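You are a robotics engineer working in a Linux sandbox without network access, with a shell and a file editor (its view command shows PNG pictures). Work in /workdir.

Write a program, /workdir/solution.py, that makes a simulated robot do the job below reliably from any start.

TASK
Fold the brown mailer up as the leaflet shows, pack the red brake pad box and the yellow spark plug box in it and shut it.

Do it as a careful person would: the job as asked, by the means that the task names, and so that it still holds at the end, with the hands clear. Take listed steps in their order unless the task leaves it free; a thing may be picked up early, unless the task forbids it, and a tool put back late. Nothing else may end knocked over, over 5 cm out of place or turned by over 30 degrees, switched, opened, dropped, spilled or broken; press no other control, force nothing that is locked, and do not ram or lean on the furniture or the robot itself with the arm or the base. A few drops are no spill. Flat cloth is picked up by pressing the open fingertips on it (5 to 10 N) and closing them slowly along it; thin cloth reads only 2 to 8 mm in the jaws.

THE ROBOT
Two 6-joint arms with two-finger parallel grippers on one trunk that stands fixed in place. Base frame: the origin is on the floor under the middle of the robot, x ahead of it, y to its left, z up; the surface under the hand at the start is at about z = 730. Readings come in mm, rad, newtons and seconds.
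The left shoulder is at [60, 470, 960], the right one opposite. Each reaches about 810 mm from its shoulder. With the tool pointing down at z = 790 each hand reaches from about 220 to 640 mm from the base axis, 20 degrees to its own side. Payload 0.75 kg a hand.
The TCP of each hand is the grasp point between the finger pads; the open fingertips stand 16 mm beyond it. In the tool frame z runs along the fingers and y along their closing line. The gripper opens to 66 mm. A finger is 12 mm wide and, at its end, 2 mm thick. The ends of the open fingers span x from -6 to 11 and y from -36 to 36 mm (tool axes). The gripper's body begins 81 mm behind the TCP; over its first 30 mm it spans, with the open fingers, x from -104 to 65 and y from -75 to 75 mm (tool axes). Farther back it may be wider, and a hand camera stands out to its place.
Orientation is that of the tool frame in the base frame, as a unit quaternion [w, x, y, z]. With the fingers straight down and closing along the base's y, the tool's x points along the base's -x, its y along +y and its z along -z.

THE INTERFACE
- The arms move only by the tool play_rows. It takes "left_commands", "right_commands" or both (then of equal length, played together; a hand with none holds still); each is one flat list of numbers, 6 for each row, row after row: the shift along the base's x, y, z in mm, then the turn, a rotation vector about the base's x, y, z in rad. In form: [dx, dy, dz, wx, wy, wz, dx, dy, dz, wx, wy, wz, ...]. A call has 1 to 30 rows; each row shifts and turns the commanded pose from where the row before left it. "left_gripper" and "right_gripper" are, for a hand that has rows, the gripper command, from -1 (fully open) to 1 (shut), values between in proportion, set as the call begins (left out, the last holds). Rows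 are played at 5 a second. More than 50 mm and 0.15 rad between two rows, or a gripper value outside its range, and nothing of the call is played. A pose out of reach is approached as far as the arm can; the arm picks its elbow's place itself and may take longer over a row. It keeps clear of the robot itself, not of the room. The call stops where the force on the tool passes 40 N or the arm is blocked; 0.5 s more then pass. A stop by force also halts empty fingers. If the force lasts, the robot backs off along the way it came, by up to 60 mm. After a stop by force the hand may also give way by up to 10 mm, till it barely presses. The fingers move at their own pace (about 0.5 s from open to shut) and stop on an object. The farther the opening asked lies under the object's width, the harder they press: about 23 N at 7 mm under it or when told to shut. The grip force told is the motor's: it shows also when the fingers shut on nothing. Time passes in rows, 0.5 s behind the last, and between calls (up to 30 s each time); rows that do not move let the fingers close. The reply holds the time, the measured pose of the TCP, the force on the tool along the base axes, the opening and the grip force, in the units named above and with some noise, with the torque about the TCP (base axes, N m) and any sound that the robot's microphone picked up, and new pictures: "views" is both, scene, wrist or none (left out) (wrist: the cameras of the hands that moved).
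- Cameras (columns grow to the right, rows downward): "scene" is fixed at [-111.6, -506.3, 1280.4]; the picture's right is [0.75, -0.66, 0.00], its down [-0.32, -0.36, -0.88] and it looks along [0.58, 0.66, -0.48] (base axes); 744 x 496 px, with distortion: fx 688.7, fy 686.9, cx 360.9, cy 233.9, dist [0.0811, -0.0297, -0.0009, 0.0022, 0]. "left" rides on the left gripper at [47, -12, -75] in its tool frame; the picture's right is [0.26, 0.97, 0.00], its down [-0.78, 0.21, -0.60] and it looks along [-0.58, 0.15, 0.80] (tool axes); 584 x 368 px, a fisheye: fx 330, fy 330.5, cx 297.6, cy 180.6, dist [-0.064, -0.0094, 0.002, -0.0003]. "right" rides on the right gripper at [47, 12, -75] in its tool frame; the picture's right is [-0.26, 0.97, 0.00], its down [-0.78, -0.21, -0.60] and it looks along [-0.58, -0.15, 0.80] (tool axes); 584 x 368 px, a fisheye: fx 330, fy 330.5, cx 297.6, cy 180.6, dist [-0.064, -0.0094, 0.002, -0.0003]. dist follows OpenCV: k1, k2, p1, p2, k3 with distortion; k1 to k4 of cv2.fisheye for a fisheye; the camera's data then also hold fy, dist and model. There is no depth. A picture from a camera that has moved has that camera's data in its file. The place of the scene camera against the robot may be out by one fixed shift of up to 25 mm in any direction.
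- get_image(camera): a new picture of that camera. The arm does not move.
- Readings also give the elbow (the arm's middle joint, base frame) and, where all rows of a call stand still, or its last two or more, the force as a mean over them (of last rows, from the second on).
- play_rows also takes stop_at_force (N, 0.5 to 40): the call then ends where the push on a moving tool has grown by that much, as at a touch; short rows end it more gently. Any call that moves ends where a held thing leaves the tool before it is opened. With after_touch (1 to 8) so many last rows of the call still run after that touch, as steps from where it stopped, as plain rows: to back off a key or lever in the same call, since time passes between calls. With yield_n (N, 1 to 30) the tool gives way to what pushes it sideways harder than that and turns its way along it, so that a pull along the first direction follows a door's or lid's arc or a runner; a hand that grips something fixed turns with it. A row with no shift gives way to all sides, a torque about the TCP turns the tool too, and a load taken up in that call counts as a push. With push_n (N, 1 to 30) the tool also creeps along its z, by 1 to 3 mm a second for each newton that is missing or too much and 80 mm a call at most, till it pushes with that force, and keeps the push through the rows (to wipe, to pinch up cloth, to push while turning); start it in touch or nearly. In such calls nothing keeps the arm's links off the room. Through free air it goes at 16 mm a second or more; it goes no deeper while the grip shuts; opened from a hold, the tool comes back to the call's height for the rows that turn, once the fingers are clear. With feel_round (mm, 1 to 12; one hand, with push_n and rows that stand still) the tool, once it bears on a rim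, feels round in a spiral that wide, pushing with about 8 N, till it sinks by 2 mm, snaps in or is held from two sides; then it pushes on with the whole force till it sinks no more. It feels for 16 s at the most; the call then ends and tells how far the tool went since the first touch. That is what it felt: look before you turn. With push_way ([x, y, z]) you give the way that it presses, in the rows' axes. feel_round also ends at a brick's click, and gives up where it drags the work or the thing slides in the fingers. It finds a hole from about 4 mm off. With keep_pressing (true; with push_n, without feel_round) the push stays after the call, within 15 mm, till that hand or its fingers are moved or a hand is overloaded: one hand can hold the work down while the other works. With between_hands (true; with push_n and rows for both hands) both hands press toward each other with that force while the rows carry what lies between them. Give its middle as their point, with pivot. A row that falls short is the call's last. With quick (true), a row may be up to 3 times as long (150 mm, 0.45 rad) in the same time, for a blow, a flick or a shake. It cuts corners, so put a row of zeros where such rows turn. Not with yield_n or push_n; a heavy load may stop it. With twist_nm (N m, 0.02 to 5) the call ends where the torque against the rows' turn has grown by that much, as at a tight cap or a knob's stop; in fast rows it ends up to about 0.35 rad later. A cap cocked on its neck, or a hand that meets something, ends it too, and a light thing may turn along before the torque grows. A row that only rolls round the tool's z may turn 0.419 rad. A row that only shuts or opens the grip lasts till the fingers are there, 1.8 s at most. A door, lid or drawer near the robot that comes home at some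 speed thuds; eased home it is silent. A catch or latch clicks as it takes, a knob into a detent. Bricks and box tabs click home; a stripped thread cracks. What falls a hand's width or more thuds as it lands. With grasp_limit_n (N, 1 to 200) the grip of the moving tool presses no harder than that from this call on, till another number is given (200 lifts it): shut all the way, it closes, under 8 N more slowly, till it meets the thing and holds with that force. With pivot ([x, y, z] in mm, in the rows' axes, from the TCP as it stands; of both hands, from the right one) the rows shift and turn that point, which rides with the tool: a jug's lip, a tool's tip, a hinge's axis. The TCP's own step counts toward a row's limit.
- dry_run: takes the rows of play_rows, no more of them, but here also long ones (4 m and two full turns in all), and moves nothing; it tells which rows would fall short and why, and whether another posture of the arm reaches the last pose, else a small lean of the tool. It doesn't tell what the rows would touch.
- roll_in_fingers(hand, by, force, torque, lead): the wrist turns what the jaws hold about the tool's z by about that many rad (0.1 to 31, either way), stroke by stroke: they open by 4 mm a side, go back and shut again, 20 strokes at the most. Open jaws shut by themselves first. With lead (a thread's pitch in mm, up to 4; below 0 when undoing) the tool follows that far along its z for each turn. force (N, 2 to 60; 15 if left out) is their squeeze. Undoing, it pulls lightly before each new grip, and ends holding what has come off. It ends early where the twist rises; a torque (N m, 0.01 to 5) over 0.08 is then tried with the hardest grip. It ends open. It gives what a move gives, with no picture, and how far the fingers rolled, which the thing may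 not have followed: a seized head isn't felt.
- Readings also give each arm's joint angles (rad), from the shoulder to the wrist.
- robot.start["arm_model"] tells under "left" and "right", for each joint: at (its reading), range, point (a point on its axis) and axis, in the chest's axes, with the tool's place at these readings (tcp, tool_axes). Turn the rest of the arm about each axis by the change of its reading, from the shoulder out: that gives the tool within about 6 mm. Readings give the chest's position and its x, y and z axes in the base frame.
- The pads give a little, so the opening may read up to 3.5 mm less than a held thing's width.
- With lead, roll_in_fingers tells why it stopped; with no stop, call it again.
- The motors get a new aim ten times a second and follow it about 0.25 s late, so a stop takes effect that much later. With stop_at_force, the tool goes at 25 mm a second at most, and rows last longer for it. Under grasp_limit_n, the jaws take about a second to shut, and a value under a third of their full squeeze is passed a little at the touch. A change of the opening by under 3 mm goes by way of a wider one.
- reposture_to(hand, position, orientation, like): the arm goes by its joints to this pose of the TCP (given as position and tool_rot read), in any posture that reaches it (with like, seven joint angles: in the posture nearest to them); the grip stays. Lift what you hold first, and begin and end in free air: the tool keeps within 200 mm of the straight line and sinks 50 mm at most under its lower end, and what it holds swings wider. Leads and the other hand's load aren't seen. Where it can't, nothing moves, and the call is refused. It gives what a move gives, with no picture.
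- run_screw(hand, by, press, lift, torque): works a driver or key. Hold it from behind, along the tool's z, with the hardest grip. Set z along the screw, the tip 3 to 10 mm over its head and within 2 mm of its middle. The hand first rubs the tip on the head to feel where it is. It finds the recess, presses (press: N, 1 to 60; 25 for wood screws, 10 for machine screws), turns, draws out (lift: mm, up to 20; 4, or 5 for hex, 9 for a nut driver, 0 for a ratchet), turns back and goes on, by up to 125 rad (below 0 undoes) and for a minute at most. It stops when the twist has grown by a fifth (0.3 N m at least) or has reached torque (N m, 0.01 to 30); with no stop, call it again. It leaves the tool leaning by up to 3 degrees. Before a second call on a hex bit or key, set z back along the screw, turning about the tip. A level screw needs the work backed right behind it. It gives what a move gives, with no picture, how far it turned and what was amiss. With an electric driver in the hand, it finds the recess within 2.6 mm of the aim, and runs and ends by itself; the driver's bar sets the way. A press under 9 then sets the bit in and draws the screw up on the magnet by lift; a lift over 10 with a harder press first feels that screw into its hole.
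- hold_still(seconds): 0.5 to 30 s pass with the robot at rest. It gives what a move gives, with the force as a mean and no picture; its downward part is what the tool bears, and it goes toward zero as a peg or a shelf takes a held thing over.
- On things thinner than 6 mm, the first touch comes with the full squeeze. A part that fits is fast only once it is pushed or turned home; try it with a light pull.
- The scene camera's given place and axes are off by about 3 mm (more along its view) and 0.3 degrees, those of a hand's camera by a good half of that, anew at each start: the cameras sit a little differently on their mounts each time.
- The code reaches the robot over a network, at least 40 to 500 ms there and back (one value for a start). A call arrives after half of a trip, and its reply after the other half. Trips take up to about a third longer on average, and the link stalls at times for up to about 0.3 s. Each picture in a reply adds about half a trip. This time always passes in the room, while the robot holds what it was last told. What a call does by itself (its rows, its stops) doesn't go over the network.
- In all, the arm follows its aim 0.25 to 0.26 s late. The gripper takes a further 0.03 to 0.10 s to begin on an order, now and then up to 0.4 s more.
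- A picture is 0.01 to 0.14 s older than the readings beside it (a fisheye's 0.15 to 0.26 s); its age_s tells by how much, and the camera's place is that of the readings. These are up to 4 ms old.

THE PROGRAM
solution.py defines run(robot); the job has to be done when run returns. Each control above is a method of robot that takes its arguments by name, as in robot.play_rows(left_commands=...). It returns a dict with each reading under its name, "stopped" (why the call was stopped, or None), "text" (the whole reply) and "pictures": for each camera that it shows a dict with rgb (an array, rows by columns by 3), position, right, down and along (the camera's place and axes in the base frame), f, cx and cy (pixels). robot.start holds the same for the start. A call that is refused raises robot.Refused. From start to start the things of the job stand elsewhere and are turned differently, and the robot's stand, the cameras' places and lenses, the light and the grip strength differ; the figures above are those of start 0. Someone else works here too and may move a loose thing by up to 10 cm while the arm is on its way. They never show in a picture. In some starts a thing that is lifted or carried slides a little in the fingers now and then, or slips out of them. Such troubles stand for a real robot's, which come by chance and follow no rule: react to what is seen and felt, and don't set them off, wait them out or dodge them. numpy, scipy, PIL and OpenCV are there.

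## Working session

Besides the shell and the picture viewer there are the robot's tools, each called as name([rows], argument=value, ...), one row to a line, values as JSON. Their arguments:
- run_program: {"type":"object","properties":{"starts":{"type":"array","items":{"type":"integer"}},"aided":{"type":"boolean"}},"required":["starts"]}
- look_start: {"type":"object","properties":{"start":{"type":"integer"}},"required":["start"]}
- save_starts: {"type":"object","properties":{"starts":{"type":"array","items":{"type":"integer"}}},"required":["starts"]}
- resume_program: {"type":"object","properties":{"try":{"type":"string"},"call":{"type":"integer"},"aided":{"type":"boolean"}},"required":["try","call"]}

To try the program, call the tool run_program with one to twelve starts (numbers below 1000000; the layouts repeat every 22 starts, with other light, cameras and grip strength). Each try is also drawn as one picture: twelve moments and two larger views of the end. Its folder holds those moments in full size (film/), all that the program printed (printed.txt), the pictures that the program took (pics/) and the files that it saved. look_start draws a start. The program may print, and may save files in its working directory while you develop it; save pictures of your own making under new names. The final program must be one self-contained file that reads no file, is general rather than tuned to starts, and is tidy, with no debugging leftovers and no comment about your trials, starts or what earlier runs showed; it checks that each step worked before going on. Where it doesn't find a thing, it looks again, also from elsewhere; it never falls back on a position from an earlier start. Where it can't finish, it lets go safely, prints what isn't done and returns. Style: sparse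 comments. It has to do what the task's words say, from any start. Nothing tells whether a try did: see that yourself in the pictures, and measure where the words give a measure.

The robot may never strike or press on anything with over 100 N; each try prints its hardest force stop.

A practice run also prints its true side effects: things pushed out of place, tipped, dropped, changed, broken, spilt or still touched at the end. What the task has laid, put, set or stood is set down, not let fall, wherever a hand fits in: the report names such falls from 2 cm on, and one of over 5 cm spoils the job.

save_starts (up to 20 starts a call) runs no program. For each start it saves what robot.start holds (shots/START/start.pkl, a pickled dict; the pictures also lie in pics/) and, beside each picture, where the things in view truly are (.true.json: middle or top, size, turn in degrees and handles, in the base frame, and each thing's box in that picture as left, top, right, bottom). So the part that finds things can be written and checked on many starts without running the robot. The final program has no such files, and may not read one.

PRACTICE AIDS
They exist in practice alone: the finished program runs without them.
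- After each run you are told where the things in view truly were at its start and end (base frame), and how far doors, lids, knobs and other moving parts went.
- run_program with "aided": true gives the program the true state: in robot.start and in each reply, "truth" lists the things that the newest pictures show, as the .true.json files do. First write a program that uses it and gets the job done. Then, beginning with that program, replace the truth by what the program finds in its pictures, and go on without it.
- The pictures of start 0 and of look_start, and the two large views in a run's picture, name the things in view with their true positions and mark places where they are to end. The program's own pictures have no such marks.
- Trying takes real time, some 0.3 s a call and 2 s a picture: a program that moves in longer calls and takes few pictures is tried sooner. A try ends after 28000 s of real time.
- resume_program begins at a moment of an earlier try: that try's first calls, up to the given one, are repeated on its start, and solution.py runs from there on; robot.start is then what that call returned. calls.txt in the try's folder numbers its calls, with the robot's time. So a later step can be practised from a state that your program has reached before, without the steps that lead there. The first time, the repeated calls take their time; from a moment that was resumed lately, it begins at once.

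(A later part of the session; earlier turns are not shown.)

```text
truly, parts that move: brown mailer left front ear turns from 90 (shut) to 0 (open) degrees: -0 at the start, -14.4 to 151.8 on the way, 89.4 at the end; brown mailer left outer wall turns from 90 (shut) to 0 (open) degrees: -0 at the start, -0 to 90.4 on the way, 89.5 at the end; brown mailer left wall top turns from 90 (shut) to 0 (open) degrees: -0 at the start, -0.5 to 97.9 on the way, 92.5 at the end; brown mailer front wall turns from 90 (shut) to 0 (open) degrees: 0 at the start, 0 to 140.4 on the way, 90.1 at the end; brown mailer left inner wall turns from 90 (shut) to 0 (open) degrees: -0 at the start, -0.3 to 109 on the way, 86.7 at the end; brown mailer left back ear turns from 90 (shut) to 0 (open) degrees: 0 at the start, -14.3 to 151.8 on the way, 89.4 at the end; brown mailer right inner wall turns from 90 (shut) to 0 (open) degrees: -0 at the start, -0 to 110.3 on the way, 85.4 at the end; brown mailer right wall top turns from 90 (shut) to 0 (open) degrees: -0 at the start, -0 to 98.6 on the way, 93.9 at the end

start 223: the program ran to its end; ended at 989 s after 340 calls; force stops 0; side effects: none; picture: runs/066_start223/film.png
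truly, at the start (base frame, mm): brown mailer middle [323.0, -30.0, 731.0], turned -67.0 degrees; red brake pad box middle [560.0, -139.0, 741.0], turned -157.0 degrees; brown mailer inside top [327.0, -28.0, 733.0], turned -67.0 degrees; yellow spark plug box middle [463.0, -170.0, 741.0], turned -171.0 degrees; brown mailer left back ear middle [352.0, 105.0, 731.0], turned to 0.0 degrees (shut 90.0, open 0.0); brown mailer left outer wall middle [275.0, 83.0, 731.0], turned to -0.0 degrees (shut 90.0, open 0.0); brown mailer back wall middle [397.0, 2.0, 731.0], turned to -0.0 degrees (shut 90.0, open 0.0); brown mailer left wall top middle [263.0, 113.0, 731.0], turned to -0.0 degrees (shut 90.0, open 0.0); brown mailer left lid wing middle [430.0, 127.0, 731.0], turned to 0.0 degrees (shut 90.0, open 0.0); brown mailer left inner wall middle [250.0, 142.0, 731.0], turned to -0.0 degrees (shut 90.0, open 0.0); brown mailer lid middle [470.0, 32.0, 731.0], turned to -0.0 degrees (shut 90.0, open 0.0); brown mailer left front ear middle [206.0, 43.0, 731.0], turned to -0.0 degrees (shut 90.0, open 0.0); brown mailer front wall middle [249.0, -61.0, 731.0], turned to 0.0 degrees (shut 90.0, open 0.0); round orange lens middle [405.0, -300.0, 754.0], turned -90.0 degrees; round orange lens middle [305.0, -300.0, 754.0], turned -90.0 degrees; brown mailer right back ear middle [439.0, -103.0, 731.0], turned to 0.0 degrees (shut 90.0, open 0.0)
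truly, at the end (base frame, mm): brown mailer right wall top middle [361.0, -52.0, 789.0], turned to 93.9 degrees (shut 90.0, open 0.0); brown mailer left wall top middle [374.0, 128.0, 789.0], turned to 93.1 degrees (shut 90.0, open 0.0); brown mailer right outer wall middle [361.0, -55.0, 761.0], turned to 89.5 degrees (shut 90.0, open 0.0); brown mailer left outer wall middle [374.0, 131.0, 761.0], turned to 89.5 degrees (shut 90.0, open 0.0); brown mailer right lid wing middle [363.0, -43.0, 766.0], turned to 92.3 degrees (shut 90.0, open 0.0); brown mailer left lid wing middle [375.0, 119.0, 766.0], turned to 92.1 degrees (shut 90.0, open 0.0); brown mailer right inner wall middle [361.0, -48.0, 761.0], turned to 85.4 degrees (shut 90.0, open 0.0); brown mailer left inner wall middle [374.0, 124.0, 761.0], turned to 86.2 degrees (shut 90.0, open 0.0); blue jet kit box middle [287.0, -232.0, 739.0], turned -84.0 degrees; brown mailer lid middle [369.0, 38.0, 787.0], turned to 92.4 degrees (shut 90.0, open 0.0); round orange lens middle [305.0, -300.0, 754.0], turned -90.0 degrees; brown mailer front wall middle [316.0, 42.0, 760.0], turned to 90.2 degrees (shut 90.0, open 0.0); brown mailer tuck flap middle [319.0, 42.0, 759.0], turned to 87.1 degrees (shut 90.0, open 0.0); round orange lens middle [405.0, -300.0, 754.0], turned -90.0 degrees; brown mailer back wall middle [419.0, 34.0, 761.0], turned to 90.3 degrees (shut 90.0, open 0.0); chrome reflector bowl middle [370.0, -385.0, 741.0], turned -90.0 degrees
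truly, parts that move: brown mailer left back ear turns from 90 (shut) to 0 (open) degrees: 0 at the start, -15.3 to 152.8 on the way, 89.4 at the end; brown mailer left outer wall turns from 90 (shut) to 0 (open) degrees: -0 at the start, -0 to 90.4 on the way, 89.5 at the end; brown mailer back wall turns from 90 (shut) to 0 (open) degrees: -0 at the start, -0 to 141.4 on the way, 90.3 at the end; brown mailer left wall top turns from 90 (shut) to 0 (open) degrees: -0 at the start, -0.1 to 97.6 on the way, 93.1 at the end; brown mailer left lid wing turns from 90 (shut) to 0 (open) degrees: 0 at the start, -0.1 to 154.4 on the way, 92.1 at the end; brown mailer left inner wall turns from 90 (shut) to 0 (open) degrees: -0 at the start, -0 to 109.4 on the way, 86.2 at the end; brown mailer lid turns from 90 (shut) to 0 (open) degrees: -0 at the start, -7.1 to 92.4 on the way, 92.4 at the end; brown mailer left front ear turns from 90 (shut) to 0 (open) degrees: -0 at the start, -15 to 148.3 on the way, 89.4 at the end

start 224: the program ran to its end; ended at 1088 s after 340 calls; force stops 0; side effects: none; picture: runs/066_start224/film.png
truly, at the start (base frame, mm): brown mailer middle [306.0, 24.0, 731.0], turned -98.0 degrees; red brake pad box middle [545.0, -137.0, 741.0], turned 14.0 degrees; brown mailer inside top [310.0, 24.0, 733.0], turned -98.0 degrees; yellow spark plug box middle [524.0, -251.0, 741.0], turned 76.0 degrees; round orange lens middle [305.0, -300.0, 754.0], turned -90.0 degrees; round orange lens middle [405.0, -300.0, 754.0], turned -90.0 degrees; brown mailer left outer wall middle [324.0, 146.0, 731.0], turned to -0.0 degrees (shut 90.0, open 0.0); brown mailer left back ear middle [400.0, 124.0, 731.0], turned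 to 0.0 degrees (shut 90.0, open 0.0); brown mailer back wall middle [386.0, 13.0, 731.0], turned to -0.0 degrees (shut 90.0, open 0.0); blue jet kit box middle [324.0, -230.0, 739.0], turned -90.0 degrees; brown mailer left wall top middle [328.0, 178.0, 731.0], turned to -0.0 degrees (shut 90.0, open 0.0); brown mailer left front ear middle [244.0, 147.0, 731.0], turned to -0.0 degrees (shut 90.0, open 0.0); brown mailer front wall middle [226.0, 36.0, 731.0], turned to 0.0 degrees (shut 90.0, open 0.0); brown mailer left inner wall middle [333.0, 209.0, 731.0], turned to -0.0 degrees (shut 90.0, open 0.0); brown mailer left lid wing middle [479.0, 103.0, 731.0], turned to 0.0 degrees (shut 90.0, open 0.0); brown mailer right inner wall middle [279.0, -160.0, 731.0], turned to -0.0 degrees (shut 90.0, open 0.0)
truly, at the end (base frame, mm): brown mailer right wall top middle [363.0, -59.0, 789.0], turned to 94.1 degrees (shut 90.0, open 0.0); brown mailer left wall top middle [376.0, 121.0, 789.0], turned to 93.3 degrees (shut 90.0, open 0.0); brown mailer right outer wall middle [362.0, -62.0, 761.0], turned to 89.5 degrees (shut 90.0, open 0.0); brown mailer right lid wing middle [365.0, -51.0, 766.0], turned to 90.1 degrees (shut 90.0, open 0.0); brown mailer left outer wall middle [376.0, 124.0, 761.0], turned to 89.5 degrees (shut 90.0, open 0.0); brown mailer left lid wing middle [377.0, 112.0, 766.0], turned to 92.7 degrees (shut 90.0, open 0.0); brown mailer right inner wall middle [363.0, -55.0, 761.0], turned to 85.1 degrees (shut 90.0, open 0.0); brown mailer left inner wall middle [376.0, 117.0, 761.0], turned to 86.0 degrees (shut 90.0, open 0.0); blue jet kit box middle [324.0, -230.0, 739.0], turned -90.0 degrees; brown mailer lid middle [370.0, 31.0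, 787.0], turned to 92.1 degrees (shut 90.0, open 0.0); round orange lens middle [305.0, -300.0, 754.0], turned -90.0 degrees; brown mailer front wall middle [318.0, 35.0, 760.0], turned to 89.9 degrees (shut 90.0, open 0.0); brown mailer tuck flap middle [321.0, 35.0, 759.0], turned to 87.4 degrees (shut 90.0, open 0.0); round orange lens middle [405.0, -300.0, 754.0], turned -90.0 degrees; brown mailer back wall middle [420.0, 27.0, 761.0], turned to 90.6 degrees (shut 90.0, open 0.0); chrome reflector bowl middle [370.0, -385.0, 741.0], turned -90.0 degrees
truly, parts that move: brown mailer left outer wall turns from 90 (shut) to 0 (open) degrees: -0 at the start, -0.3 to 90.5 on the way, 89.5 at the end; brown mailer left back ear turns from 90 (shut) to 0 (open) degrees: 0 at the start, -15.5 to 152.6 on the way, 89.4 at the end; brown mailer back wall turns from 90 (shut) to 0 (open) degrees: -0 at the start, -0 to 141.5 on the way, 90.6 at the end; brown mailer left wall top turns from 90 (shut) to 0 (open) degrees: -0 at the start, -0 to 98.7 on the way, 93.3 at the end; brown mailer left front ear turns from 90 (shut) to 0 (open) degrees: -0 at the start, -14.2 to 159.3 on the way, 89.4 at the end; brown mailer front wall turns from 90 (shut) to 0 (open) degrees: 0 at the start, 0 to 140.9 on the way, 89.9 at the end; brown mailer left inner wall turns from 90 (shut) to 0 (open) degrees: -0 at the start, -0 to 109.7 on the way, 86 at the end; brown mailer left lid wing turns from 90 (shut) to 0 (open) degrees: 0 at the start, -0.5 to 155.3 on the way, 92.7 at the end

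start 225: the program ran to its end; ended at 994 s after 333 calls; force stops 0; side effects: none; picture: runs/066_start225/film.png
truly, at the start (base frame, mm): brown mailer middle [373.0, 16.0, 731.0], turned -99.0 degrees; red brake pad box middle [581.0, -272.0, 741.0], turned -174.0 degrees; brown mailer inside top [377.0, 15.0, 733.0], turned -99.0 degrees; yellow spark plug box middle [513.0, -260.0, 741.0], turned 8.0 degrees; round orange lens middle [455.0, -350.0, 754.0], turned -90.0 degrees; round orange lens middle [355.0, -350.0, 754.0], turned -90.0 degrees; blue jet kit box middle [433.0, -234.0, 739.0], turned -92.0 degrees; brown mailer right inner wall middle [343.0, -168.0, 731.0], turned to -0.0 degrees (shut 90.0, open 0.0); brown mailer right wall top middle [348.0, -137.0, 731.0], turned to -0.0 degrees (shut 90.0, open 0.0); chrome reflector bowl middle [420.0, -435.0, 741.0], turned -90.0 degrees; brown mailer right back ear middle [433.0, -108.0, 731.0], turned to 0.0 degrees (shut 90.0, open 0.0); brown mailer right outer wall middle [353.0, -105.0, 731.0], turned to -0.0 degrees (shut 90.0, open 0.0); brown mailer right lid wing middle [514.0, -112.0, 731.0], turned to 0.0 degrees (shut 90.0, open 0.0); large white bulb middle [330.0, -467.0, 757.0], turned -90.0 degrees; brown mailer front wall middle [294.0, 29.0, 731.0], turned to 0.0 degrees (shut 90.0, open 0.0); brown mailer right front ear middle [277.0, -82.0, 731.0], turned to -0.0 degrees (shut 90.0, open 0.0)
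truly, at the end (base frame, mm): brown mailer right wall top middle [353.0, -44.0, 789.0], turned to 94.2 degrees (shut 90.0, open 0.0); brown mailer left wall top middle [383.0, 134.0, 789.0], turned to 93.3 degrees (shut 90.0, open 0.0); brown mailer left outer wall middle [384.0, 137.0, 761.0], turned to 89.5 degrees (shut 90.0, open 0.0); brown mailer right outer wall middle [353.0, -48.0, 761.0], turned to 89.5 degrees (shut 90.0, open 0.0); brown mailer right lid wing middle [357.0, -37.0, 766.0], turned to 88.9 degrees (shut 90.0, open 0.0); brown mailer left lid wing middle [384.0, 124.0, 766.0], turned to 92.5 degrees (shut 90.0, open 0.0); brown mailer left inner wall middle [382.0, 130.0, 761.0], turned to 86.0 degrees (shut 90.0, open 0.0); brown mailer right inner wall middle [354.0, -41.0, 761.0], turned to 85.1 degrees (shut 90.0, open 0.0); brown mailer lid middle [369.0, 44.0, 787.0], turned to 92.3 degrees (shut 90.0, open 0.0); brown mailer front wall middle [318.0, 53.0, 760.0], turned to 90.2 degrees (shut 90.0, open 0.0); brown mailer tuck flap middle [320.0, 53.0, 759.0], turned to 87.1 degrees (shut 90.0, open 0.0); brown mailer back wall middle [419.0, 36.0, 761.0], turned to 90.3 degrees (shut 90.0, open 0.0); blue jet kit box middle [433.0, -234.0, 739.0], turned -92.0 degrees; round orange lens middle [355.0, -350.0, 754.0], turned -90.0 degrees; round orange lens middle [455.0, -350.0, 754.0], turned -90.0 degrees; chrome reflector bowl middle [420.0, -435.0, 741.0], turned -90.0 degrees
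truly, parts that move: brown mailer right inner wall turns from 90 (shut) to 0 (open) degrees: -0 at the start, -0 to 108.4 on the way, 85.1 at the end; brown mailer right wall top turns from 90 (shut) to 0 (open) degrees: -0 at the start, -0 to 98.3 on the way, 94.2 at the end; brown mailer right back ear turns from 90 (shut) to 0 (open) degrees: 0 at the start, -1.2 to 148.1 on the way, 89.4 at the end; brown mailer right outer wall turns from 90 (shut) to 0 (open) degrees: -0 at the start, -0 to 90.4 on the way, 89.5 at the end; brown mailer right lid wing turns from 90 (shut) to 0 (open) degrees: 0 at the start, -4.6 to 163.4 on the way, 88.9 at the end; brown mailer front wall turns from 90 (shut) to 0 (open) degrees: 0 at the start, 0 to 140.9 on the way, 90.2 at the end; brown mailer right front ear turns from 90 (shut) to 0 (open) degrees: -0 at the start, -13.6 to 147.5 on the way, 89.4 at the end; brown mailer left front ear turns from 90 (shut) to 0 (open) degrees: -0 at the start, -15 to 158.1 on the way, 89.4 at the end

start 226: the program ran to its end; ended at 998 s after 331 calls; force stops 0; side effects: none; picture: runs/066_start226/film.png
truly, at the start (base frame, mm): brown mailer middle [251.0, 7.0, 731.0], turned -79.0 degrees; red brake pad box middle [499.0, -248.0, 741.0], turned -147.0 degrees; brown mailer inside top [255.0, 8.0, 733.0], turned -79.0 degrees; yellow spark plug box middle [364.0, -260.0, 741.0], turned -85.0 degrees; brown mailer back wall middle [330.0, 22.0, 731.0], turned to -0.0 degrees (shut 90.0, open 0.0); brown mailer lid middle [408.0, 37.0, 731.0], turned to -0.0 degrees (shut 90.0, open 0.0); round orange lens middle [355.0, -350.0, 754.0], turned -90.0 degrees; brown mailer right back ear middle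 [349.0, -89.0, 731.0], turned to 0.0 degrees (shut 90.0, open 0.0); brown mailer right lid wing middle [427.0, -64.0, 731.0], turned to 0.0 degrees (shut 90.0, open 0.0); brown mailer left back ear middle [308.0, 132.0, 731.0], turned to 0.0 degrees (shut 90.0, open 0.0); brown mailer left lid wing middle [389.0, 138.0, 731.0], turned to 0.0 degrees (shut 90.0, open 0.0); brown mailer tuck flap middle [481.0, 51.0, 731.0], turned to -0.0 degrees (shut 90.0, open 0.0); round orange lens middle [255.0, -350.0, 754.0], turned -90.0 degrees; brown mailer right outer wall middle [274.0, -113.0, 731.0], turned to -0.0 degrees (shut 90.0, open 0.0); brown mailer left outer wall middle [228.0, 128.0, 731.0], turned to -0.0 degrees (shut 90.0, open 0.0); brown mailer right wall top middle [280.0, -145.0, 731.0], turned to -0.0 degrees (shut 90.0, open 0.0)
truly, at the end (base frame, mm): brown mailer right wall top middle [344.0, -45.0, 789.0], turned to 94.1 degrees (shut 90.0, open 0.0); brown mailer left wall top middle [374.0, 133.0, 789.0], turned to 93.6 degrees (shut 90.0, open 0.0); brown mailer right outer wall middle [343.0, -49.0, 761.0], turned to 89.5 degrees (shut 90.0, open 0.0); brown mailer right lid wing middle [347.0, -37.0, 766.0], turned to 92.0 degrees (shut 90.0, open 0.0); brown mailer right inner wall middle [344.0, -41.0, 761.0], turned to 85.2 degrees (shut 90.0, open 0.0); brown mailer left outer wall middle [374.0, 136.0, 761.0], turned to 89.5 degrees (shut 90.0, open 0.0); brown mailer left lid wing middle [374.0, 125.0, 766.0], turned to 88.9 degrees (shut 90.0, open 0.0); brown mailer left inner wall middle [373.0, 129.0, 761.0], turned to 85.6 degrees (shut 90.0, open 0.0); brown mailer lid middle [360.0, 44.0, 787.0], turned to 92.1 degrees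 (shut 90.0, open 0.0); brown mailer front wall middle [308.0, 52.0, 760.0], turned to 89.9 degrees (shut 90.0, open 0.0); blue jet kit box middle [234.0, -252.0, 739.0], turned -105.0 degrees; brown mailer tuck flap middle [311.0, 52.0, 759.0], turned to 87.4 degrees (shut 90.0, open 0.0); brown mailer back wall middle [409.0, 35.0, 761.0], turned to 90.6 degrees (shut 90.0, open 0.0); round orange lens middle [255.0, -350.0, 754.0], turned -90.0 degrees; round orange lens middle [355.0, -350.0, 754.0], turned -90.0 degrees; chrome reflector bowl middle [320.0, -435.0, 741.0], turned -90.0 degrees
truly, parts that move: brown mailer back wall turns from 90 (shut) to 0 (open) degrees: -0 at the start, -0 to 139.9 on the way, 90.6 at the end; brown mailer lid turns from 90 (shut) to 0 (open) degrees: -0 at the start, -3.8 to 92.1 on the way, 92.1 at the end; brown mailer right back ear turns from 90 (shut) to 0 (open) degrees: 0 at the start, -1.2 to 150.7 on the way, 89.4 at the end; brown mailer right lid wing turns from 90 (shut) to 0 (open) degrees: 0 at the start, -5.9 to 156.4 on the way, 92 at the end; brown mailer left back ear turns from 90 (shut) to 0 (open) degrees: 0 at the start, -13.5 to 146.7 on the way, 89.4 at the end; brown mailer left lid wing turns from 90 (shut) to 0 (open) degrees: 0 at the start, -0.5 to 153.6 on the way, 88.9 at the end; brown mailer tuck flap turns from 90 (shut) to 0 (open) degrees: -0 at the start, -1.3 to 126.4 on the way, 87.4 at the end; brown mailer right outer wall turns from 90 (shut) to 0 (open) degrees: -0 at the start, -0 to 90.4 on the way, 89.5 at the end

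start 227: the program ran to its end; ended at 1024 s after 344 calls; force stops 0; side effects: none; picture: runs/066_start227/film.png
truly, at the start (base frame, mm): brown mailer middle [352.0, 57.0, 731.0], turned -106.0 degrees; red brake pad box middle [576.0, -151.0, 741.0], turned -166.0 degrees; brown mailer inside top [356.0, 56.0, 733.0], turned -106.0 degrees; yellow spark plug box middle [377.0, -223.0, 741.0], turned -118.0 degrees; round orange lens middle [405.0, -300.0, 754.0], turned -90.0 degrees; round orange lens middle [305.0, -300.0, 754.0], turned -90.0 degrees; blue jet kit box middle [262.0, -205.0, 739.0], turned -110.0 degrees; brown mailer right inner wall middle [300.0, -122.0, 731.0], turned to -0.0 degrees (shut 90.0, open 0.0); brown mailer right wall top middle [308.0, -92.0, 731.0], turned to -0.0 degrees (shut 90.0, open 0.0); brown mailer right back ear middle [396.0, -73.0, 731.0], turned to 0.0 degrees (shut 90.0, open 0.0); brown mailer right outer wall middle [318.0, -61.0, 731.0], turned to -0.0 degrees (shut 90.0, open 0.0); brown mailer right lid wing middle [476.0, -87.0, 731.0], turned to 0.0 degrees (shut 90.0, open 0.0); brown mailer left front ear middle [308.0, 187.0, 731.0], turned to -0.0 degrees (shut 90.0, open 0.0); brown mailer front wall middle [275.0, 79.0, 731.0], turned to 0.0 degrees (shut 90.0, open 0.0); brown mailer left outer wall middle [387.0, 174.0, 731.0], turned to -0.0 degrees (shut 90.0, open 0.0); chrome reflector bowl middle [370.0, -385.0, 741.0], turned -90.0 degrees
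truly, at the end (base frame, mm): brown mailer middle [370.0, 29.0, 731.0], turned -98.0 degrees; brown mailer right wall top middle [358.0, -60.0, 789.0], turned to 94.0 degrees (shut 90.0, open 0.0); brown mailer left wall top middle [382.0, 119.0, 789.0], turned to 93.5 degrees (shut 90.0, open 0.0); brown mailer right outer wall middle [357.0, -63.0, 761.0], turned to 89.5 degrees (shut 90.0, open 0.0); brown mailer left outer wall middle [383.0, 122.0, 761.0], turned to 89.5 degrees (shut 90.0, open 0.0); brown mailer right lid wing middle [360.0, -52.0, 766.0], turned to 90.9 degrees (shut 90.0, open 0.0); brown mailer left lid wing middle [383.0, 109.0, 766.0], turned to 92.4 degrees (shut 90.0, open 0.0); brown mailer left inner wall middle [382.0, 115.0, 761.0], turned to 85.7 degrees (shut 90.0, open 0.0); brown mailer right inner wall middle [358.0, -56.0, 761.0], turned to 85.3 degrees (shut 90.0, open 0.0); blue jet kit box middle [262.0, -205.0, 739.0], turned -110.0 degrees; brown mailer lid middle [371.0, 29.0, 787.0], turned to 92.1 degrees (shut 90.0, open 0.0); round orange lens middle [305.0, -300.0, 754.0], turned -90.0 degrees; brown mailer front wall middle [319.0, 36.0, 760.0], turned to 89.9 degrees (shut 90.0, open 0.0); brown mailer tuck flap middle [322.0, 36.0, 759.0], turned to 87.4 degrees (shut 90.0, open 0.0); round orange lens middle [405.0, -300.0, 754.0], turned -90.0 degrees; brown mailer back wall middle [421.0, 22.0, 761.0], turned to 90.6 degrees (shut 90.0, open 0.0)
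truly, parts that move: brown mailer right inner wall turns from 90 (shut) to 0 (open) degrees: -0 at the start, -0 to 109.3 on the way, 85.3 at the end; brown mailer right wall top turns from 90 (shut) to 0 (open) degrees: -0 at the start, -0 to 98.5 on the way, 94 at the end; brown mailer right back ear turns from 90 (shut) to 0 (open) degrees: 0 at the start, -1.2 to 144.2 on the way, 89.4 at the end; brown mailer right outer wall turns from 90 (shut) to 0 (open) degrees: -0 at the start, -0.1 to 90.4 on the way, 89.5 at the end; brown mailer right lid wing turns from 90 (shut) to 0 (open) degrees: 0 at the start, -4.3 to 153.9 on the way, 90.9 at the end; brown mailer left front ear turns from 90 (shut) to 0 (open) degrees: -0 at the start, -15 to 154 on the way, 89.4 at the end; brown mailer front wall turns from 90 (shut) to 0 (open) degrees: 0 at the start, 0 to 141 on the way, 89.9 at the end; brown mailer left outer wall turns from 90 (shut) to 0 (open) degrees: -0 at the start, -0.2 to 90.4 on the way, 89.5 at the end

start 228: the program ran to its end; ended at 1086 s after 353 calls; force stops 0; side effects: none; picture: runs/066_start228/film.png
truly, at the start (base frame, mm): brown mailer middle [373.0, 20.0, 731.0], turned -67.0 degrees; red brake pad box middle [546.0, -182.0, 741.0], turned -101.0 degrees; brown mailer inside top [377.0, 21.0, 733.0], turned -67.0 degrees; yellow spark plug box middle [381.0, -216.0, 741.0], turned -84.0 degrees; round orange lens middle [405.0, -300.0, 754.0], turned -90.0 degrees; round orange lens middle [305.0, -300.0, 754.0], turned -90.0 degrees; brown mailer right inner wall middle [445.0, -152.0, 731.0], turned to -0.0 degrees (shut 90.0, open 0.0); brown mailer left outer wall middle [326.0, 133.0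, 731.0], turned to -0.0 degrees (shut 90.0, open 0.0); brown mailer left front ear middle [257.0, 92.0, 731.0], turned to -0.0 degrees (shut 90.0, open 0.0); brown mailer left wall top middle [313.0, 162.0, 731.0], turned to -0.0 degrees (shut 90.0, open 0.0); brown mailer right wall top middle [433.0, -123.0, 731.0], turned to -0.0 degrees (shut 90.0, open 0.0); brown mailer left back ear middle [402.0, 154.0, 731.0], turned to 0.0 degrees (shut 90.0, open 0.0); chrome reflector bowl middle [370.0, -385.0, 741.0], turned -90.0 degrees; brown mailer front wall middle [299.0, -12.0, 731.0], turned to 0.0 degrees (shut 90.0, open 0.0); brown mailer back wall middle [447.0, 51.0, 731.0], turned to -0.0 degrees (shut 90.0, open 0.0); blue jet kit box middle [289.0, -208.0, 739.0], turned -69.0 degrees
truly, at the end (base frame, mm): brown mailer left wall top middle [380.0, 132.0, 789.0], turned to 92.8 degrees (shut 90.0, open 0.0); brown mailer right wall top middle [358.0, -48.0, 789.0], turned to 93.7 degrees (shut 90.0, open 0.0); brown mailer left outer wall middle [381.0, 135.0, 761.0], turned to 89.5 degrees (shut 90.0, open 0.0); brown mailer right outer wall middle [358.0, -51.0, 761.0], turned to 89.5 degrees (shut 90.0, open 0.0); brown mailer left lid wing middle [382.0, 123.0, 766.0], turned to 90.6 degrees (shut 90.0, open 0.0); brown mailer right lid wing middle [362.0, -40.0, 766.0], turned to 88.9 degrees (shut 90.0, open 0.0); brown mailer left inner wall middle [380.0, 128.0, 761.0], turned to 86.5 degrees (shut 90.0, open 0.0); brown mailer right inner wall middle [359.0, -44.0, 761.0], turned to 85.6 degrees (shut 90.0, open 0.0); blue jet kit box middle [289.0, -208.0, 739.0], turned -69.0 degrees; brown mailer lid middle [371.0, 42.0, 787.0], turned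 to 92.8 degrees (shut 90.0, open 0.0); round orange lens middle [305.0, -300.0, 754.0], turned -90.0 degrees; brown mailer front wall middle [319.0, 48.0, 760.0], turned to 90.7 degrees (shut 90.0, open 0.0); brown mailer tuck flap middle [322.0, 48.0, 759.0], turned to 86.6 degrees (shut 90.0, open 0.0); round orange lens middle [405.0, -300.0, 754.0], turned -90.0 degrees; brown mailer back wall middle [421.0, 36.0, 761.0], turned to 89.8 degrees (shut 90.0, open 0.0); chrome reflector bowl middle [370.0, -385.0, 741.0], turned -90.0 degrees
truly, parts that move: brown mailer right inner wall turns from 90 (shut) to 0 (open) degrees: -0 at the start, -0.1 to 109.7 on the way, 85.6 at the end; brown mailer left outer wall turns from 90 (shut) to 0 (open) degrees: -0 at the start, -0 to 90.5 on the way, 89.5 at the end; brown mailer left front ear turns from 90 (shut) to 0 (open) degrees: -0 at the start, -16.1 to 156.2 on the way, 89.4 at the end; brown mailer left wall top turns from 90 (shut) to 0 (open) degrees: -0 at the start, -0.1 to 98.6 on the way, 92.8 at the end; brown mailer right wall top turns from 90 (shut) to 0 (open) degrees: -0 at the start, -0.1 to 99.2 on the way, 93.7 at the end; brown mailer left back ear turns from 90 (shut) to 0 (open) degrees: 0 at the start, -15.1 to 153.9 on the way, 89.4 at the end; brown mailer front wall turns from 90 (shut) to 0 (open) degrees: 0 at the start, 0 to 141 on the way, 90.7 at the end; brown mailer back wall turns from 90 (shut) to 0 (open) degrees: -0 at the start, -0 to 141.3 on the way, 89.8 at the end
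red box: the right hand has lost its hold

start 229: the program ran to its end; ended at 975 s after 332 calls; force stops 0; side effects: none; picture: runs/066_start229/film.png
truly, at the start (base frame, mm): brown mailer middle [350.0, 63.0, 731.0], turned -94.0 degrees; red brake pad box middle [478.0, -182.0, 741.0], turned 84.0 degrees; brown mailer inside top [354.0, 63.0, 733.0], turned -94.0 degrees; yellow spark plug box middle [553.0, -260.0, 741.0], turned 178.0 degrees; brown mailer front wall middle [270.0, 68.0, 731.0], turned to 0.0 degrees (shut 90.0, open 0.0); brown mailer back wall middle [430.0, 57.0, 731.0], turned to -0.0 degrees (shut 90.0, open 0.0); brown mailer left outer wall middle [358.0, 185.0, 731.0], turned to -0.0 degrees (shut 90.0, open 0.0); brown mailer left front ear middle [279.0, 180.0, 731.0], turned to -0.0 degrees (shut 90.0, open 0.0); round orange lens middle [405.0, -300.0, 754.0], turned -90.0 degrees; brown mailer left back ear middle [436.0, 170.0, 731.0], turned to 0.0 degrees (shut 90.0, open 0.0); brown mailer left wall top middle [360.0, 217.0, 731.0], turned to -0.0 degrees (shut 90.0, open 0.0); brown mailer right outer wall middle [341.0, -59.0, 731.0], turned to -0.0 degrees (shut 90.0, open 0.0); brown mailer left inner wall middle [363.0, 249.0, 731.0], turned to -0.0 degrees (shut 90.0, open 0.0); brown mailer right front ear middle [263.0, -44.0, 731.0], turned to -0.0 degrees (shut 90.0, open 0.0); brown mailer right back ear middle [421.0, -55.0, 731.0], turned to 0.0 degrees (shut 90.0, open 0.0); brown mailer lid middle [509.0, 52.0, 731.0], turned to -0.0 degrees (shut 90.0, open 0.0)
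truly, at the end (base frame, mm): brown mailer right wall top middle [375.0, -60.0, 789.0], turned to 93.9 degrees (shut 90.0, open 0.0); brown mailer left wall top middle [382.0, 120.0, 789.0], turned to 93.3 degrees (shut 90.0, open 0.0); brown mailer right outer wall middle [374.0, -63.0, 761.0], turned to 89.5 degrees (shut 90.0, open 0.0); brown mailer left outer wall middle [382.0, 123.0, 761.0], turned to 89.5 degrees (shut 90.0, open 0.0); brown mailer right lid wing middle [376.0, -52.0, 766.0], turned to 89.9 degrees (shut 90.0, open 0.0); brown mailer left lid wing middle [383.0, 111.0, 766.0], turned to 92.3 degrees (shut 90.0, open 0.0); brown mailer right inner wall middle [375.0, -56.0, 761.0], turned to 85.3 degrees (shut 90.0, open 0.0); brown mailer left inner wall middle [382.0, 116.0, 761.0], turned to 86.0 degrees (shut 90.0, open 0.0); blue jet kit box middle [277.0, -230.0, 739.0], turned -86.0 degrees; brown mailer lid middle [379.0, 30.0, 787.0], turned to 91.8 degrees (shut 90.0, open 0.0); round orange lens middle [305.0, -300.0, 754.0], turned -90.0 degrees; round orange lens middle [405.0, -300.0, 754.0], turned -90.0 degrees; brown mailer front wall middle [327.0, 32.0, 760.0], turned to 89.7 degrees (shut 90.0, open 0.0); brown mailer tuck flap middle [330.0, 32.0, 759.0], turned to 87.7 degrees (shut 90.0, open 0.0); brown mailer back wall middle [429.0, 28.0, 761.0], turned to 90.8 degrees (shut 90.0, open 0.0); chrome reflector bowl middle [370.0, -385.0, 741.0], turned -90.0 degrees
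truly, parts that move: brown mailer front wall turns from 90 (shut) to 0 (open) degrees: 0 at the start, 0 to 140.9 on the way, 89.7 at the end; brown mailer back wall turns from 90 (shut) to 0 (open) degrees: -0 at the start, -0 to 141.1 on the way, 90.8 at the end; brown mailer left outer wall turns from 90 (shut) to 0 (open) degrees: -0 at the start, -0.2 to 90.4 on the way, 89.5 at the end; brown mailer left front ear turns from 90 (shut) to 0 (open) degrees: -0 at the start, -14.8 to 152 on the way, 89.4 at the end; brown mailer left back ear turns from 90 (shut) to 0 (open) degrees: 0 at the start, -15.1 to 149.4 on the way, 89.4 at the end; brown mailer left wall top turns from 90 (shut) to 0 (open) degrees: -0 at the start, -0 to 98.7 on the way, 93.3 at the end; brown mailer right outer wall turns from 90 (shut) to 0 (open) degrees: -0 at the start, -0 to 90.4 on the way, 89.5 at the end; brown mailer left inner wall turns from 90 (shut) to 0 (open) degrees: -0 at the start, -0 to 109.3 on the way, 86 at the end

start 230: the program ran to its end; ended at 966 s after 342 calls; force stops 0; side effects: none; picture: runs/066_start230/film.png
truly, at the start (base frame, mm): brown mailer middle [343.0, 77.0, 731.0], turned -111.0 degrees; red brake pad box middle [505.0, -266.0, 741.0], turned -131.0 degrees; brown mailer inside top [346.0, 76.0, 733.0], turned -111.0 degrees; yellow spark plug box middle [483.0, -154.0, 741.0], turned -119.0 degrees; round orange lens middle [405.0, -300.0, 754.0], turned -90.0 degrees; round orange lens middle [305.0, -300.0, 754.0], turned -90.0 degrees; blue jet kit box middle [381.0, -159.0, 739.0], turned -98.0 degrees; brown mailer front wall middle [268.0, 106.0, 731.0], turned to 0.0 degrees (shut 90.0,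 open 0.0); brown mailer left outer wall middle [386.0, 192.0, 731.0], turned to -0.0 degrees (shut 90.0, open 0.0); brown mailer left front ear middle [309.0, 211.0, 731.0], turned to -0.0 degrees (shut 90.0, open 0.0); brown mailer back wall middle [418.0, 48.0, 731.0], turned to -0.0 degrees (shut 90.0, open 0.0); brown mailer left wall top middle [398.0, 222.0, 731.0], turned to -0.0 degrees (shut 90.0, open 0.0); brown mailer left back ear middle [457.0, 154.0, 731.0], turned to 0.0 degrees (shut 90.0, open 0.0); chrome reflector bowl middle [370.0, -385.0, 741.0], turned -90.0 degrees; brown mailer left inner wall middle [409.0, 251.0, 731.0], turned to -0.0 degrees (shut 90.0, open 0.0); brown mailer right lid wing middle [455.0, -76.0, 731.0], turned to 0.0 degrees (shut 90.0, open 0.0)
truly, at the end (base frame, mm): brown mailer right wall top middle [366.0, -67.0, 789.0], turned to 93.9 degrees (shut 90.0, open 0.0); brown mailer left wall top middle [385.0, 112.0, 789.0], turned to 93.3 degrees (shut 90.0, open 0.0); brown mailer left outer wall middle [385.0, 115.0, 761.0], turned to 89.5 degrees (shut 90.0, open 0.0); brown mailer right outer wall middle [365.0, -71.0, 761.0], turned to 89.5 degrees (shut 90.0, open 0.0); brown mailer right lid wing middle [368.0, -59.0, 766.0], turned to 91.8 degrees (shut 90.0, open 0.0); brown mailer left lid wing middle [386.0, 103.0, 766.0], turned to 91.8 degrees (shut 90.0, open 0.0); brown mailer left inner wall middle [385.0, 108.0, 761.0], turned to 86.0 degrees (shut 90.0, open 0.0); brown mailer right inner wall middle [366.0, -63.0, 761.0], turned to 85.4 degrees (shut 90.0, open 0.0); blue jet kit box middle [381.0, -159.0, 739.0], turned -98.0 degrees; brown mailer lid middle [376.0, 22.0, 787.0], turned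 to 91.9 degrees (shut 90.0, open 0.0); round orange lens middle [305.0, -300.0, 754.0], turned -90.0 degrees; brown mailer front wall middle [324.0, 28.0, 760.0], turned to 89.8 degrees (shut 90.0, open 0.0); round orange lens middle [405.0, -300.0, 754.0], turned -90.0 degrees; brown mailer tuck flap middle [327.0, 28.0, 759.0], turned to 87.6 degrees (shut 90.0, open 0.0); brown mailer back wall middle [426.0, 17.0, 761.0], turned to 90.7 degrees (shut 90.0, open 0.0); chrome reflector bowl middle [370.0, -385.0, 741.0], turned -90.0 degrees
truly, parts that move: brown mailer front wall turns from 90 (shut) to 0 (open) degrees: 0 at the start, 0 to 141.1 on the way, 89.8 at the end; brown mailer left outer wall turns from 90 (shut) to 0 (open) degrees: -0 at the start, -0.2 to 90.5 on the way, 89.5 at the end; brown mailer left front ear turns from 90 (shut) to 0 (open) degrees: -0 at the start, -14.9 to 156.4 on the way, 89.4 at the end; brown mailer back wall turns from 90 (shut) to 0 (open) degrees: -0 at the start, -0 to 141.4 on the way, 90.7 at the end; brown mailer left wall top turns from 90 (shut) to 0 (open) degrees: -0 at the start, -0.6 to 98.5 on the way, 93.3 at the end; brown mailer left back ear turns from 90 (shut) to 0 (open) degrees: 0 at the start, -15.1 to 150.5 on the way, 89.4 at the end; brown mailer left inner wall turns from 90 (shut) to 0 (open) degrees: -0 at the start, -0.4 to 109.5 on the way, 86 at the end; brown mailer right lid wing turns from 90 (shut) to 0 (open) degrees: 0 at the start, -4.9 to 155.7 on the way, 91.8 at the end

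start 231: the program ran to its end; ended at 937 s after 332 calls; force stops 0; side effects: none; picture: runs/066_start231/film.png
truly, at the start (base frame, mm): brown mailer middle [355.0, 57.0, 731.0], turned -97.0 degrees; red brake pad box middle [532.0, -159.0, 741.0], turned -160.0 degrees; brown mailer inside top [359.0, 57.0, 733.0], turned -97.0 degrees; yellow spark plug box middle [492.0, -270.0, 741.0], turned -110.0 degrees; round orange lens middle [305.0, -300.0, 754.0], turned -90.0 degrees; round orange lens middle [405.0, -300.0, 754.0], turned -90.0 degrees; brown mailer left outer wall middle [369.0, 179.0, 731.0], turned to -0.0 degrees (shut 90.0, open 0.0); brown mailer front wall middle [275.0, 67.0, 731.0], turned to 0.0 degrees (shut 90.0, open 0.0); brown mailer left front ear middle [289.0, 178.0, 731.0], turned to -0.0 degrees (shut 90.0, open 0.0); blue jet kit box middle [299.0, -221.0, 739.0], turned -92.0 degrees; brown mailer left wall top middle [373.0, 211.0, 731.0], turned to -0.0 degrees (shut 90.0, open 0.0); brown mailer back wall middle [435.0, 48.0, 731.0], turned to -0.0 degrees (shut 90.0, open 0.0); brown mailer left back ear middle [447.0, 160.0, 731.0], turned to 0.0 degrees (shut 90.0, open 0.0); brown mailer left inner wall middle [376.0, 243.0, 731.0], turned to -0.0 degrees (shut 90.0, open 0.0); brown mailer right inner wall middle [334.0, -128.0, 731.0], turned to -0.0 degrees (shut 90.0, open 0.0); brown mailer right wall top middle [337.0, -96.0, 731.0], turned to -0.0 degrees (shut 90.0, open 0.0)
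truly, at the end (base frame, mm): brown mailer left wall top middle [377.0, 124.0, 789.0], turned to 93.5 degrees (shut 90.0, open 0.0); brown mailer right wall top middle [365.0, -56.0, 789.0], turned to 94.0 degrees (shut 90.0, open 0.0); brown mailer left outer wall middle [377.0, 127.0, 761.0], turned to 89.5 degrees (shut 90.0, open 0.0); brown mailer left lid wing middle [377.0, 115.0, 766.0], turned to 91.3 degrees (shut 90.0, open 0.0); brown mailer left inner wall middle [377.0, 120.0, 761.0], turned to 85.8 degrees (shut 90.0, open 0.0); brown mailer right outer wall middle [365.0, -60.0, 761.0], turned to 89.5 degrees (shut 90.0, open 0.0); brown mailer right lid wing middle [366.0, -49.0, 766.0], turned to 88.9 degrees (shut 90.0, open 0.0); brown mailer right inner wall middle [365.0, -52.0, 761.0], turned to 85.3 degrees (shut 90.0, open 0.0); blue jet kit box middle [299.0, -221.0, 739.0], turned -92.0 degrees; brown mailer lid middle [371.0, 34.0, 787.0], turned to 91.4 degrees (shut 90.0, open 0.0); round orange lens middle [305.0, -300.0, 754.0], turned -90.0 degrees; brown mailer front wall middle [319.0, 37.0, 760.0], turned to 89.2 degrees (shut 90.0, open 0.0); brown mailer tuck flap middle [322.0, 37.0, 759.0], turned to 88.1 degrees (shut 90.0, open 0.0); round orange lens middle [405.0, -300.0, 754.0], turned -90.0 degrees; brown mailer back wall middle [422.0, 30.0, 761.0], turned to 91.2 degrees (shut 90.0, open 0.0); chrome reflector bowl middle [370.0, -385.0, 741.0], turned -90.0 degrees
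truly, parts that move: brown mailer left outer wall turns from 90 (shut) to 0 (open) degrees: -0 at the start, -0 to 90.5 on the way, 89.5 at the end; brown mailer front wall turns from 90 (shut) to 0 (open) degrees: 0 at the start, 0 to 141.4 on the way, 89.2 at the end; brown mailer left front ear turns from 90 (shut) to 0 (open) degrees: -0 at the start, -15.2 to 155.5 on the way, 89.4 at the end; brown mailer left wall top turns from 90 (shut) to 0 (open) degrees: -0 at the start, -0.7 to 96.9 on the way, 93.5 at the end; brown mailer back wall turns from 90 (shut) to 0 (open) degrees: -0 at the start, -0 to 141.5 on the way, 91.2 at the end; brown mailer left back ear turns from 90 (shut) to 0 (open) degrees: 0 at the start, -15.5 to 143.4 on the way, 89.5 at the end; brown mailer left inner wall turns from 90 (shut) to 0 (open) degrees: -0 at the start, -0.4 to 109.1 on the way, 85.8 at the end; brown mailer right inner wall turns from 90 (shut) to 0 (open) degrees: -0 at the start, -0 to 110.3 on the way, 85.3 at the end
```

```bash
cd /workdir && cp solution.py tmp/final_066.py && ls runs/066_start228 runs/066_start228/film && ls runs/066_start228/pics | grep png | tr '\n' ' ' && for s in $(seq 220 231); do echo "$s: $(cat runs/066_start$s/printed.txt | tr '\n' '|')"; done; tail -5 runs/066_start228/calls.txt | cut -c1-200
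```

```text
runs/066_start228:
calls.txt
film
film.png
pics
printed.txt
solution.py

runs/066_start228/film:
00_0s.png
01_45s.png
02_74s.png
03_117s.png
04_187s.png
05_246s.png
06_364s.png
07_454s.png
08_628s.png
09_874s.png
10_973s.png
11_1086s.png
000_left.png 000_right.png 000_scene.png 002_left.png 004_left.png 005_left.png 007_left.png 008_left.png 010_left.png 011_left.png 013_left.png 014_left.png 016_left.png 019_right.png 020_right.png 022_right.png 023_right.png 025_right.png 027_right.png 028_right.png 030_right.png 031_right.png 033_right.png 036_right.png 037_left.png 047_left.png 049_right.png 062_left.png 063_right.png 077_left.png 079_right.png 091_left.png 093_right.png 117_left.png 119_right.png 143_right.png 144_left.png 192_right.png 193_left.png 236_left.png 237_right.png 239_right.png 240_right.png 248_left.png 249_right.png 252_right.png 253_right.png 263_right.png 264_left.png 267_right.png 268_right.png 279_right.png 281_left.png 318_left.png 319_right.png 346_right.png 347_left.png 372_right.png 373_left.png 391_right.png 392_left.png 403_left.png 405_right.png 220: 
221: 
222: 
223: 
224: 
225: 
226: 
227: 
228: red box: the right hand has lost its hold|
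229: 
230: 
231: 
349 1076.3 s play_rows
350 1078.6 s play_rows
351 1080.3 s play_rows
352 1082.5 s play_rows
353 1085.2 s play_rows
```

View /workdir/runs/066_start228/film.png

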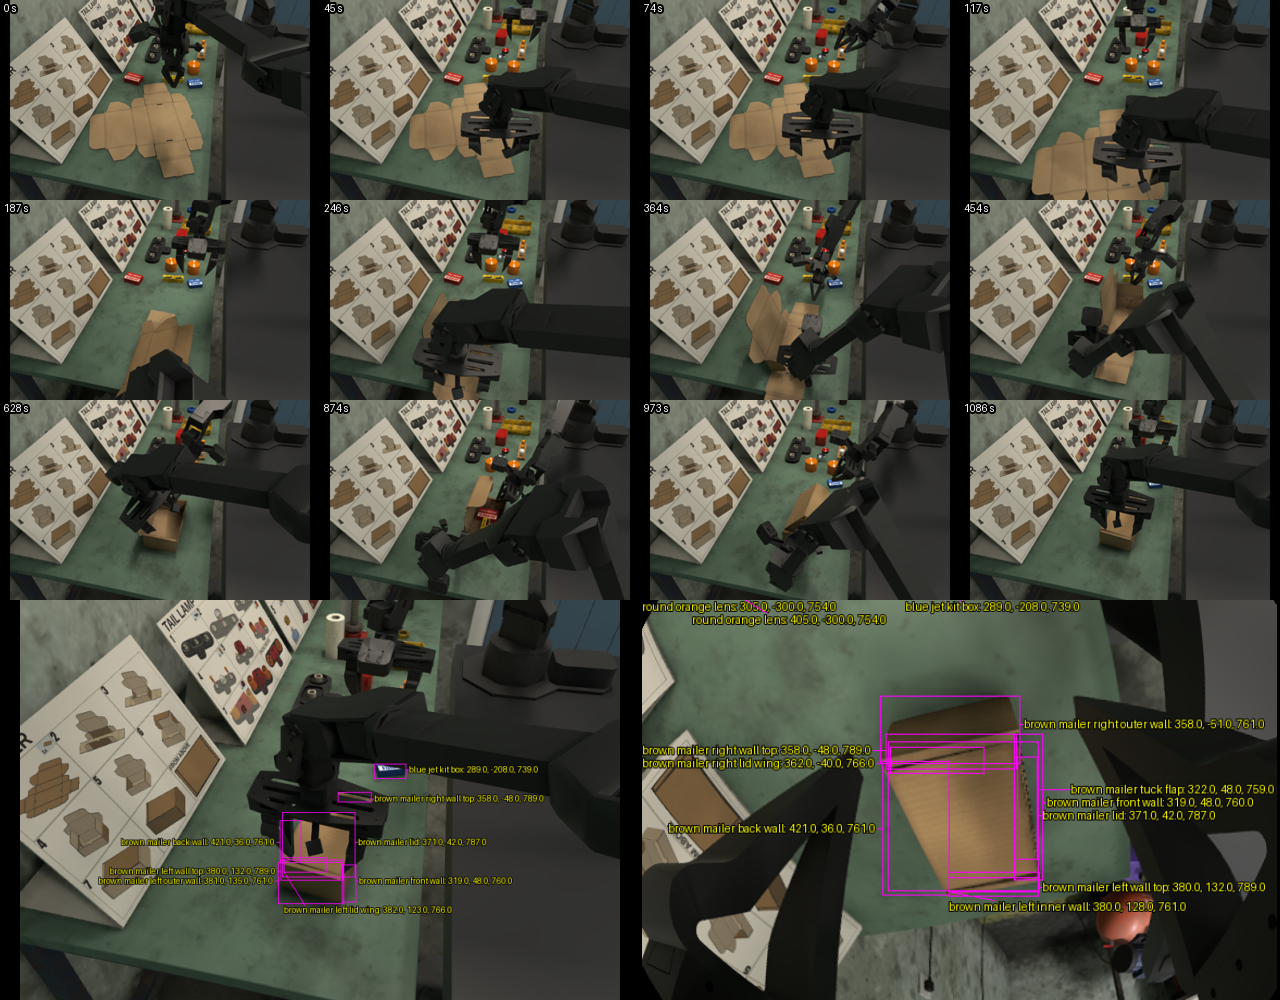

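```bash
cd /workdir && cat > tmp/packed.py <<'EOF'
import sys, glob, cv2, numpy as np
run, back = sys.argv[1], int(sys.argv[2])
tiles = []
for d in sorted(glob.glob('runs/%s_start*' % run)):
    f = sorted(glob.glob(d + '/pics/*_left.png'))[-back]
    im = cv2.imread(f)[20:330, 130:470]
    im = np.clip(im.astype(float) * 85 / im.mean(), 0, 255).astype(np.uint8)
    cv2.putText(im, d[-3:] + ' ' + f.split('/')[-1][:3], (4, 18), 0, 0.6, (255, 255, 255), 2)
    tiles.append(im)
tiles += [0 * tiles[0]] * (-len(tiles) % 4)
cv2.imwrite(sys.argv[3], np.vstack([np.hstack(tiles[i:i + 4]) for i in range(0, len(tiles), 4)]))
EOF
python3 tmp/packed.py 066 4 tmp/a.png; python3 tmp/packed.py 066 1 tmp/b.png
python3 - <<'EOF'
import cv2,numpy as np
d='/workdir/runs/066_start228/pics/'
t=[cv2.imread(d+n+'_right.png') for n in ('239','240','249','252','253','263')]
cv2.imwrite('/workdir/tmp/c.png',cv2.resize(np.vstack([np.hstack(t[:3]),np.hstack(t[3:])]),None,fx=.75,fy=.75))
EOF
```

```text
(no output)
```

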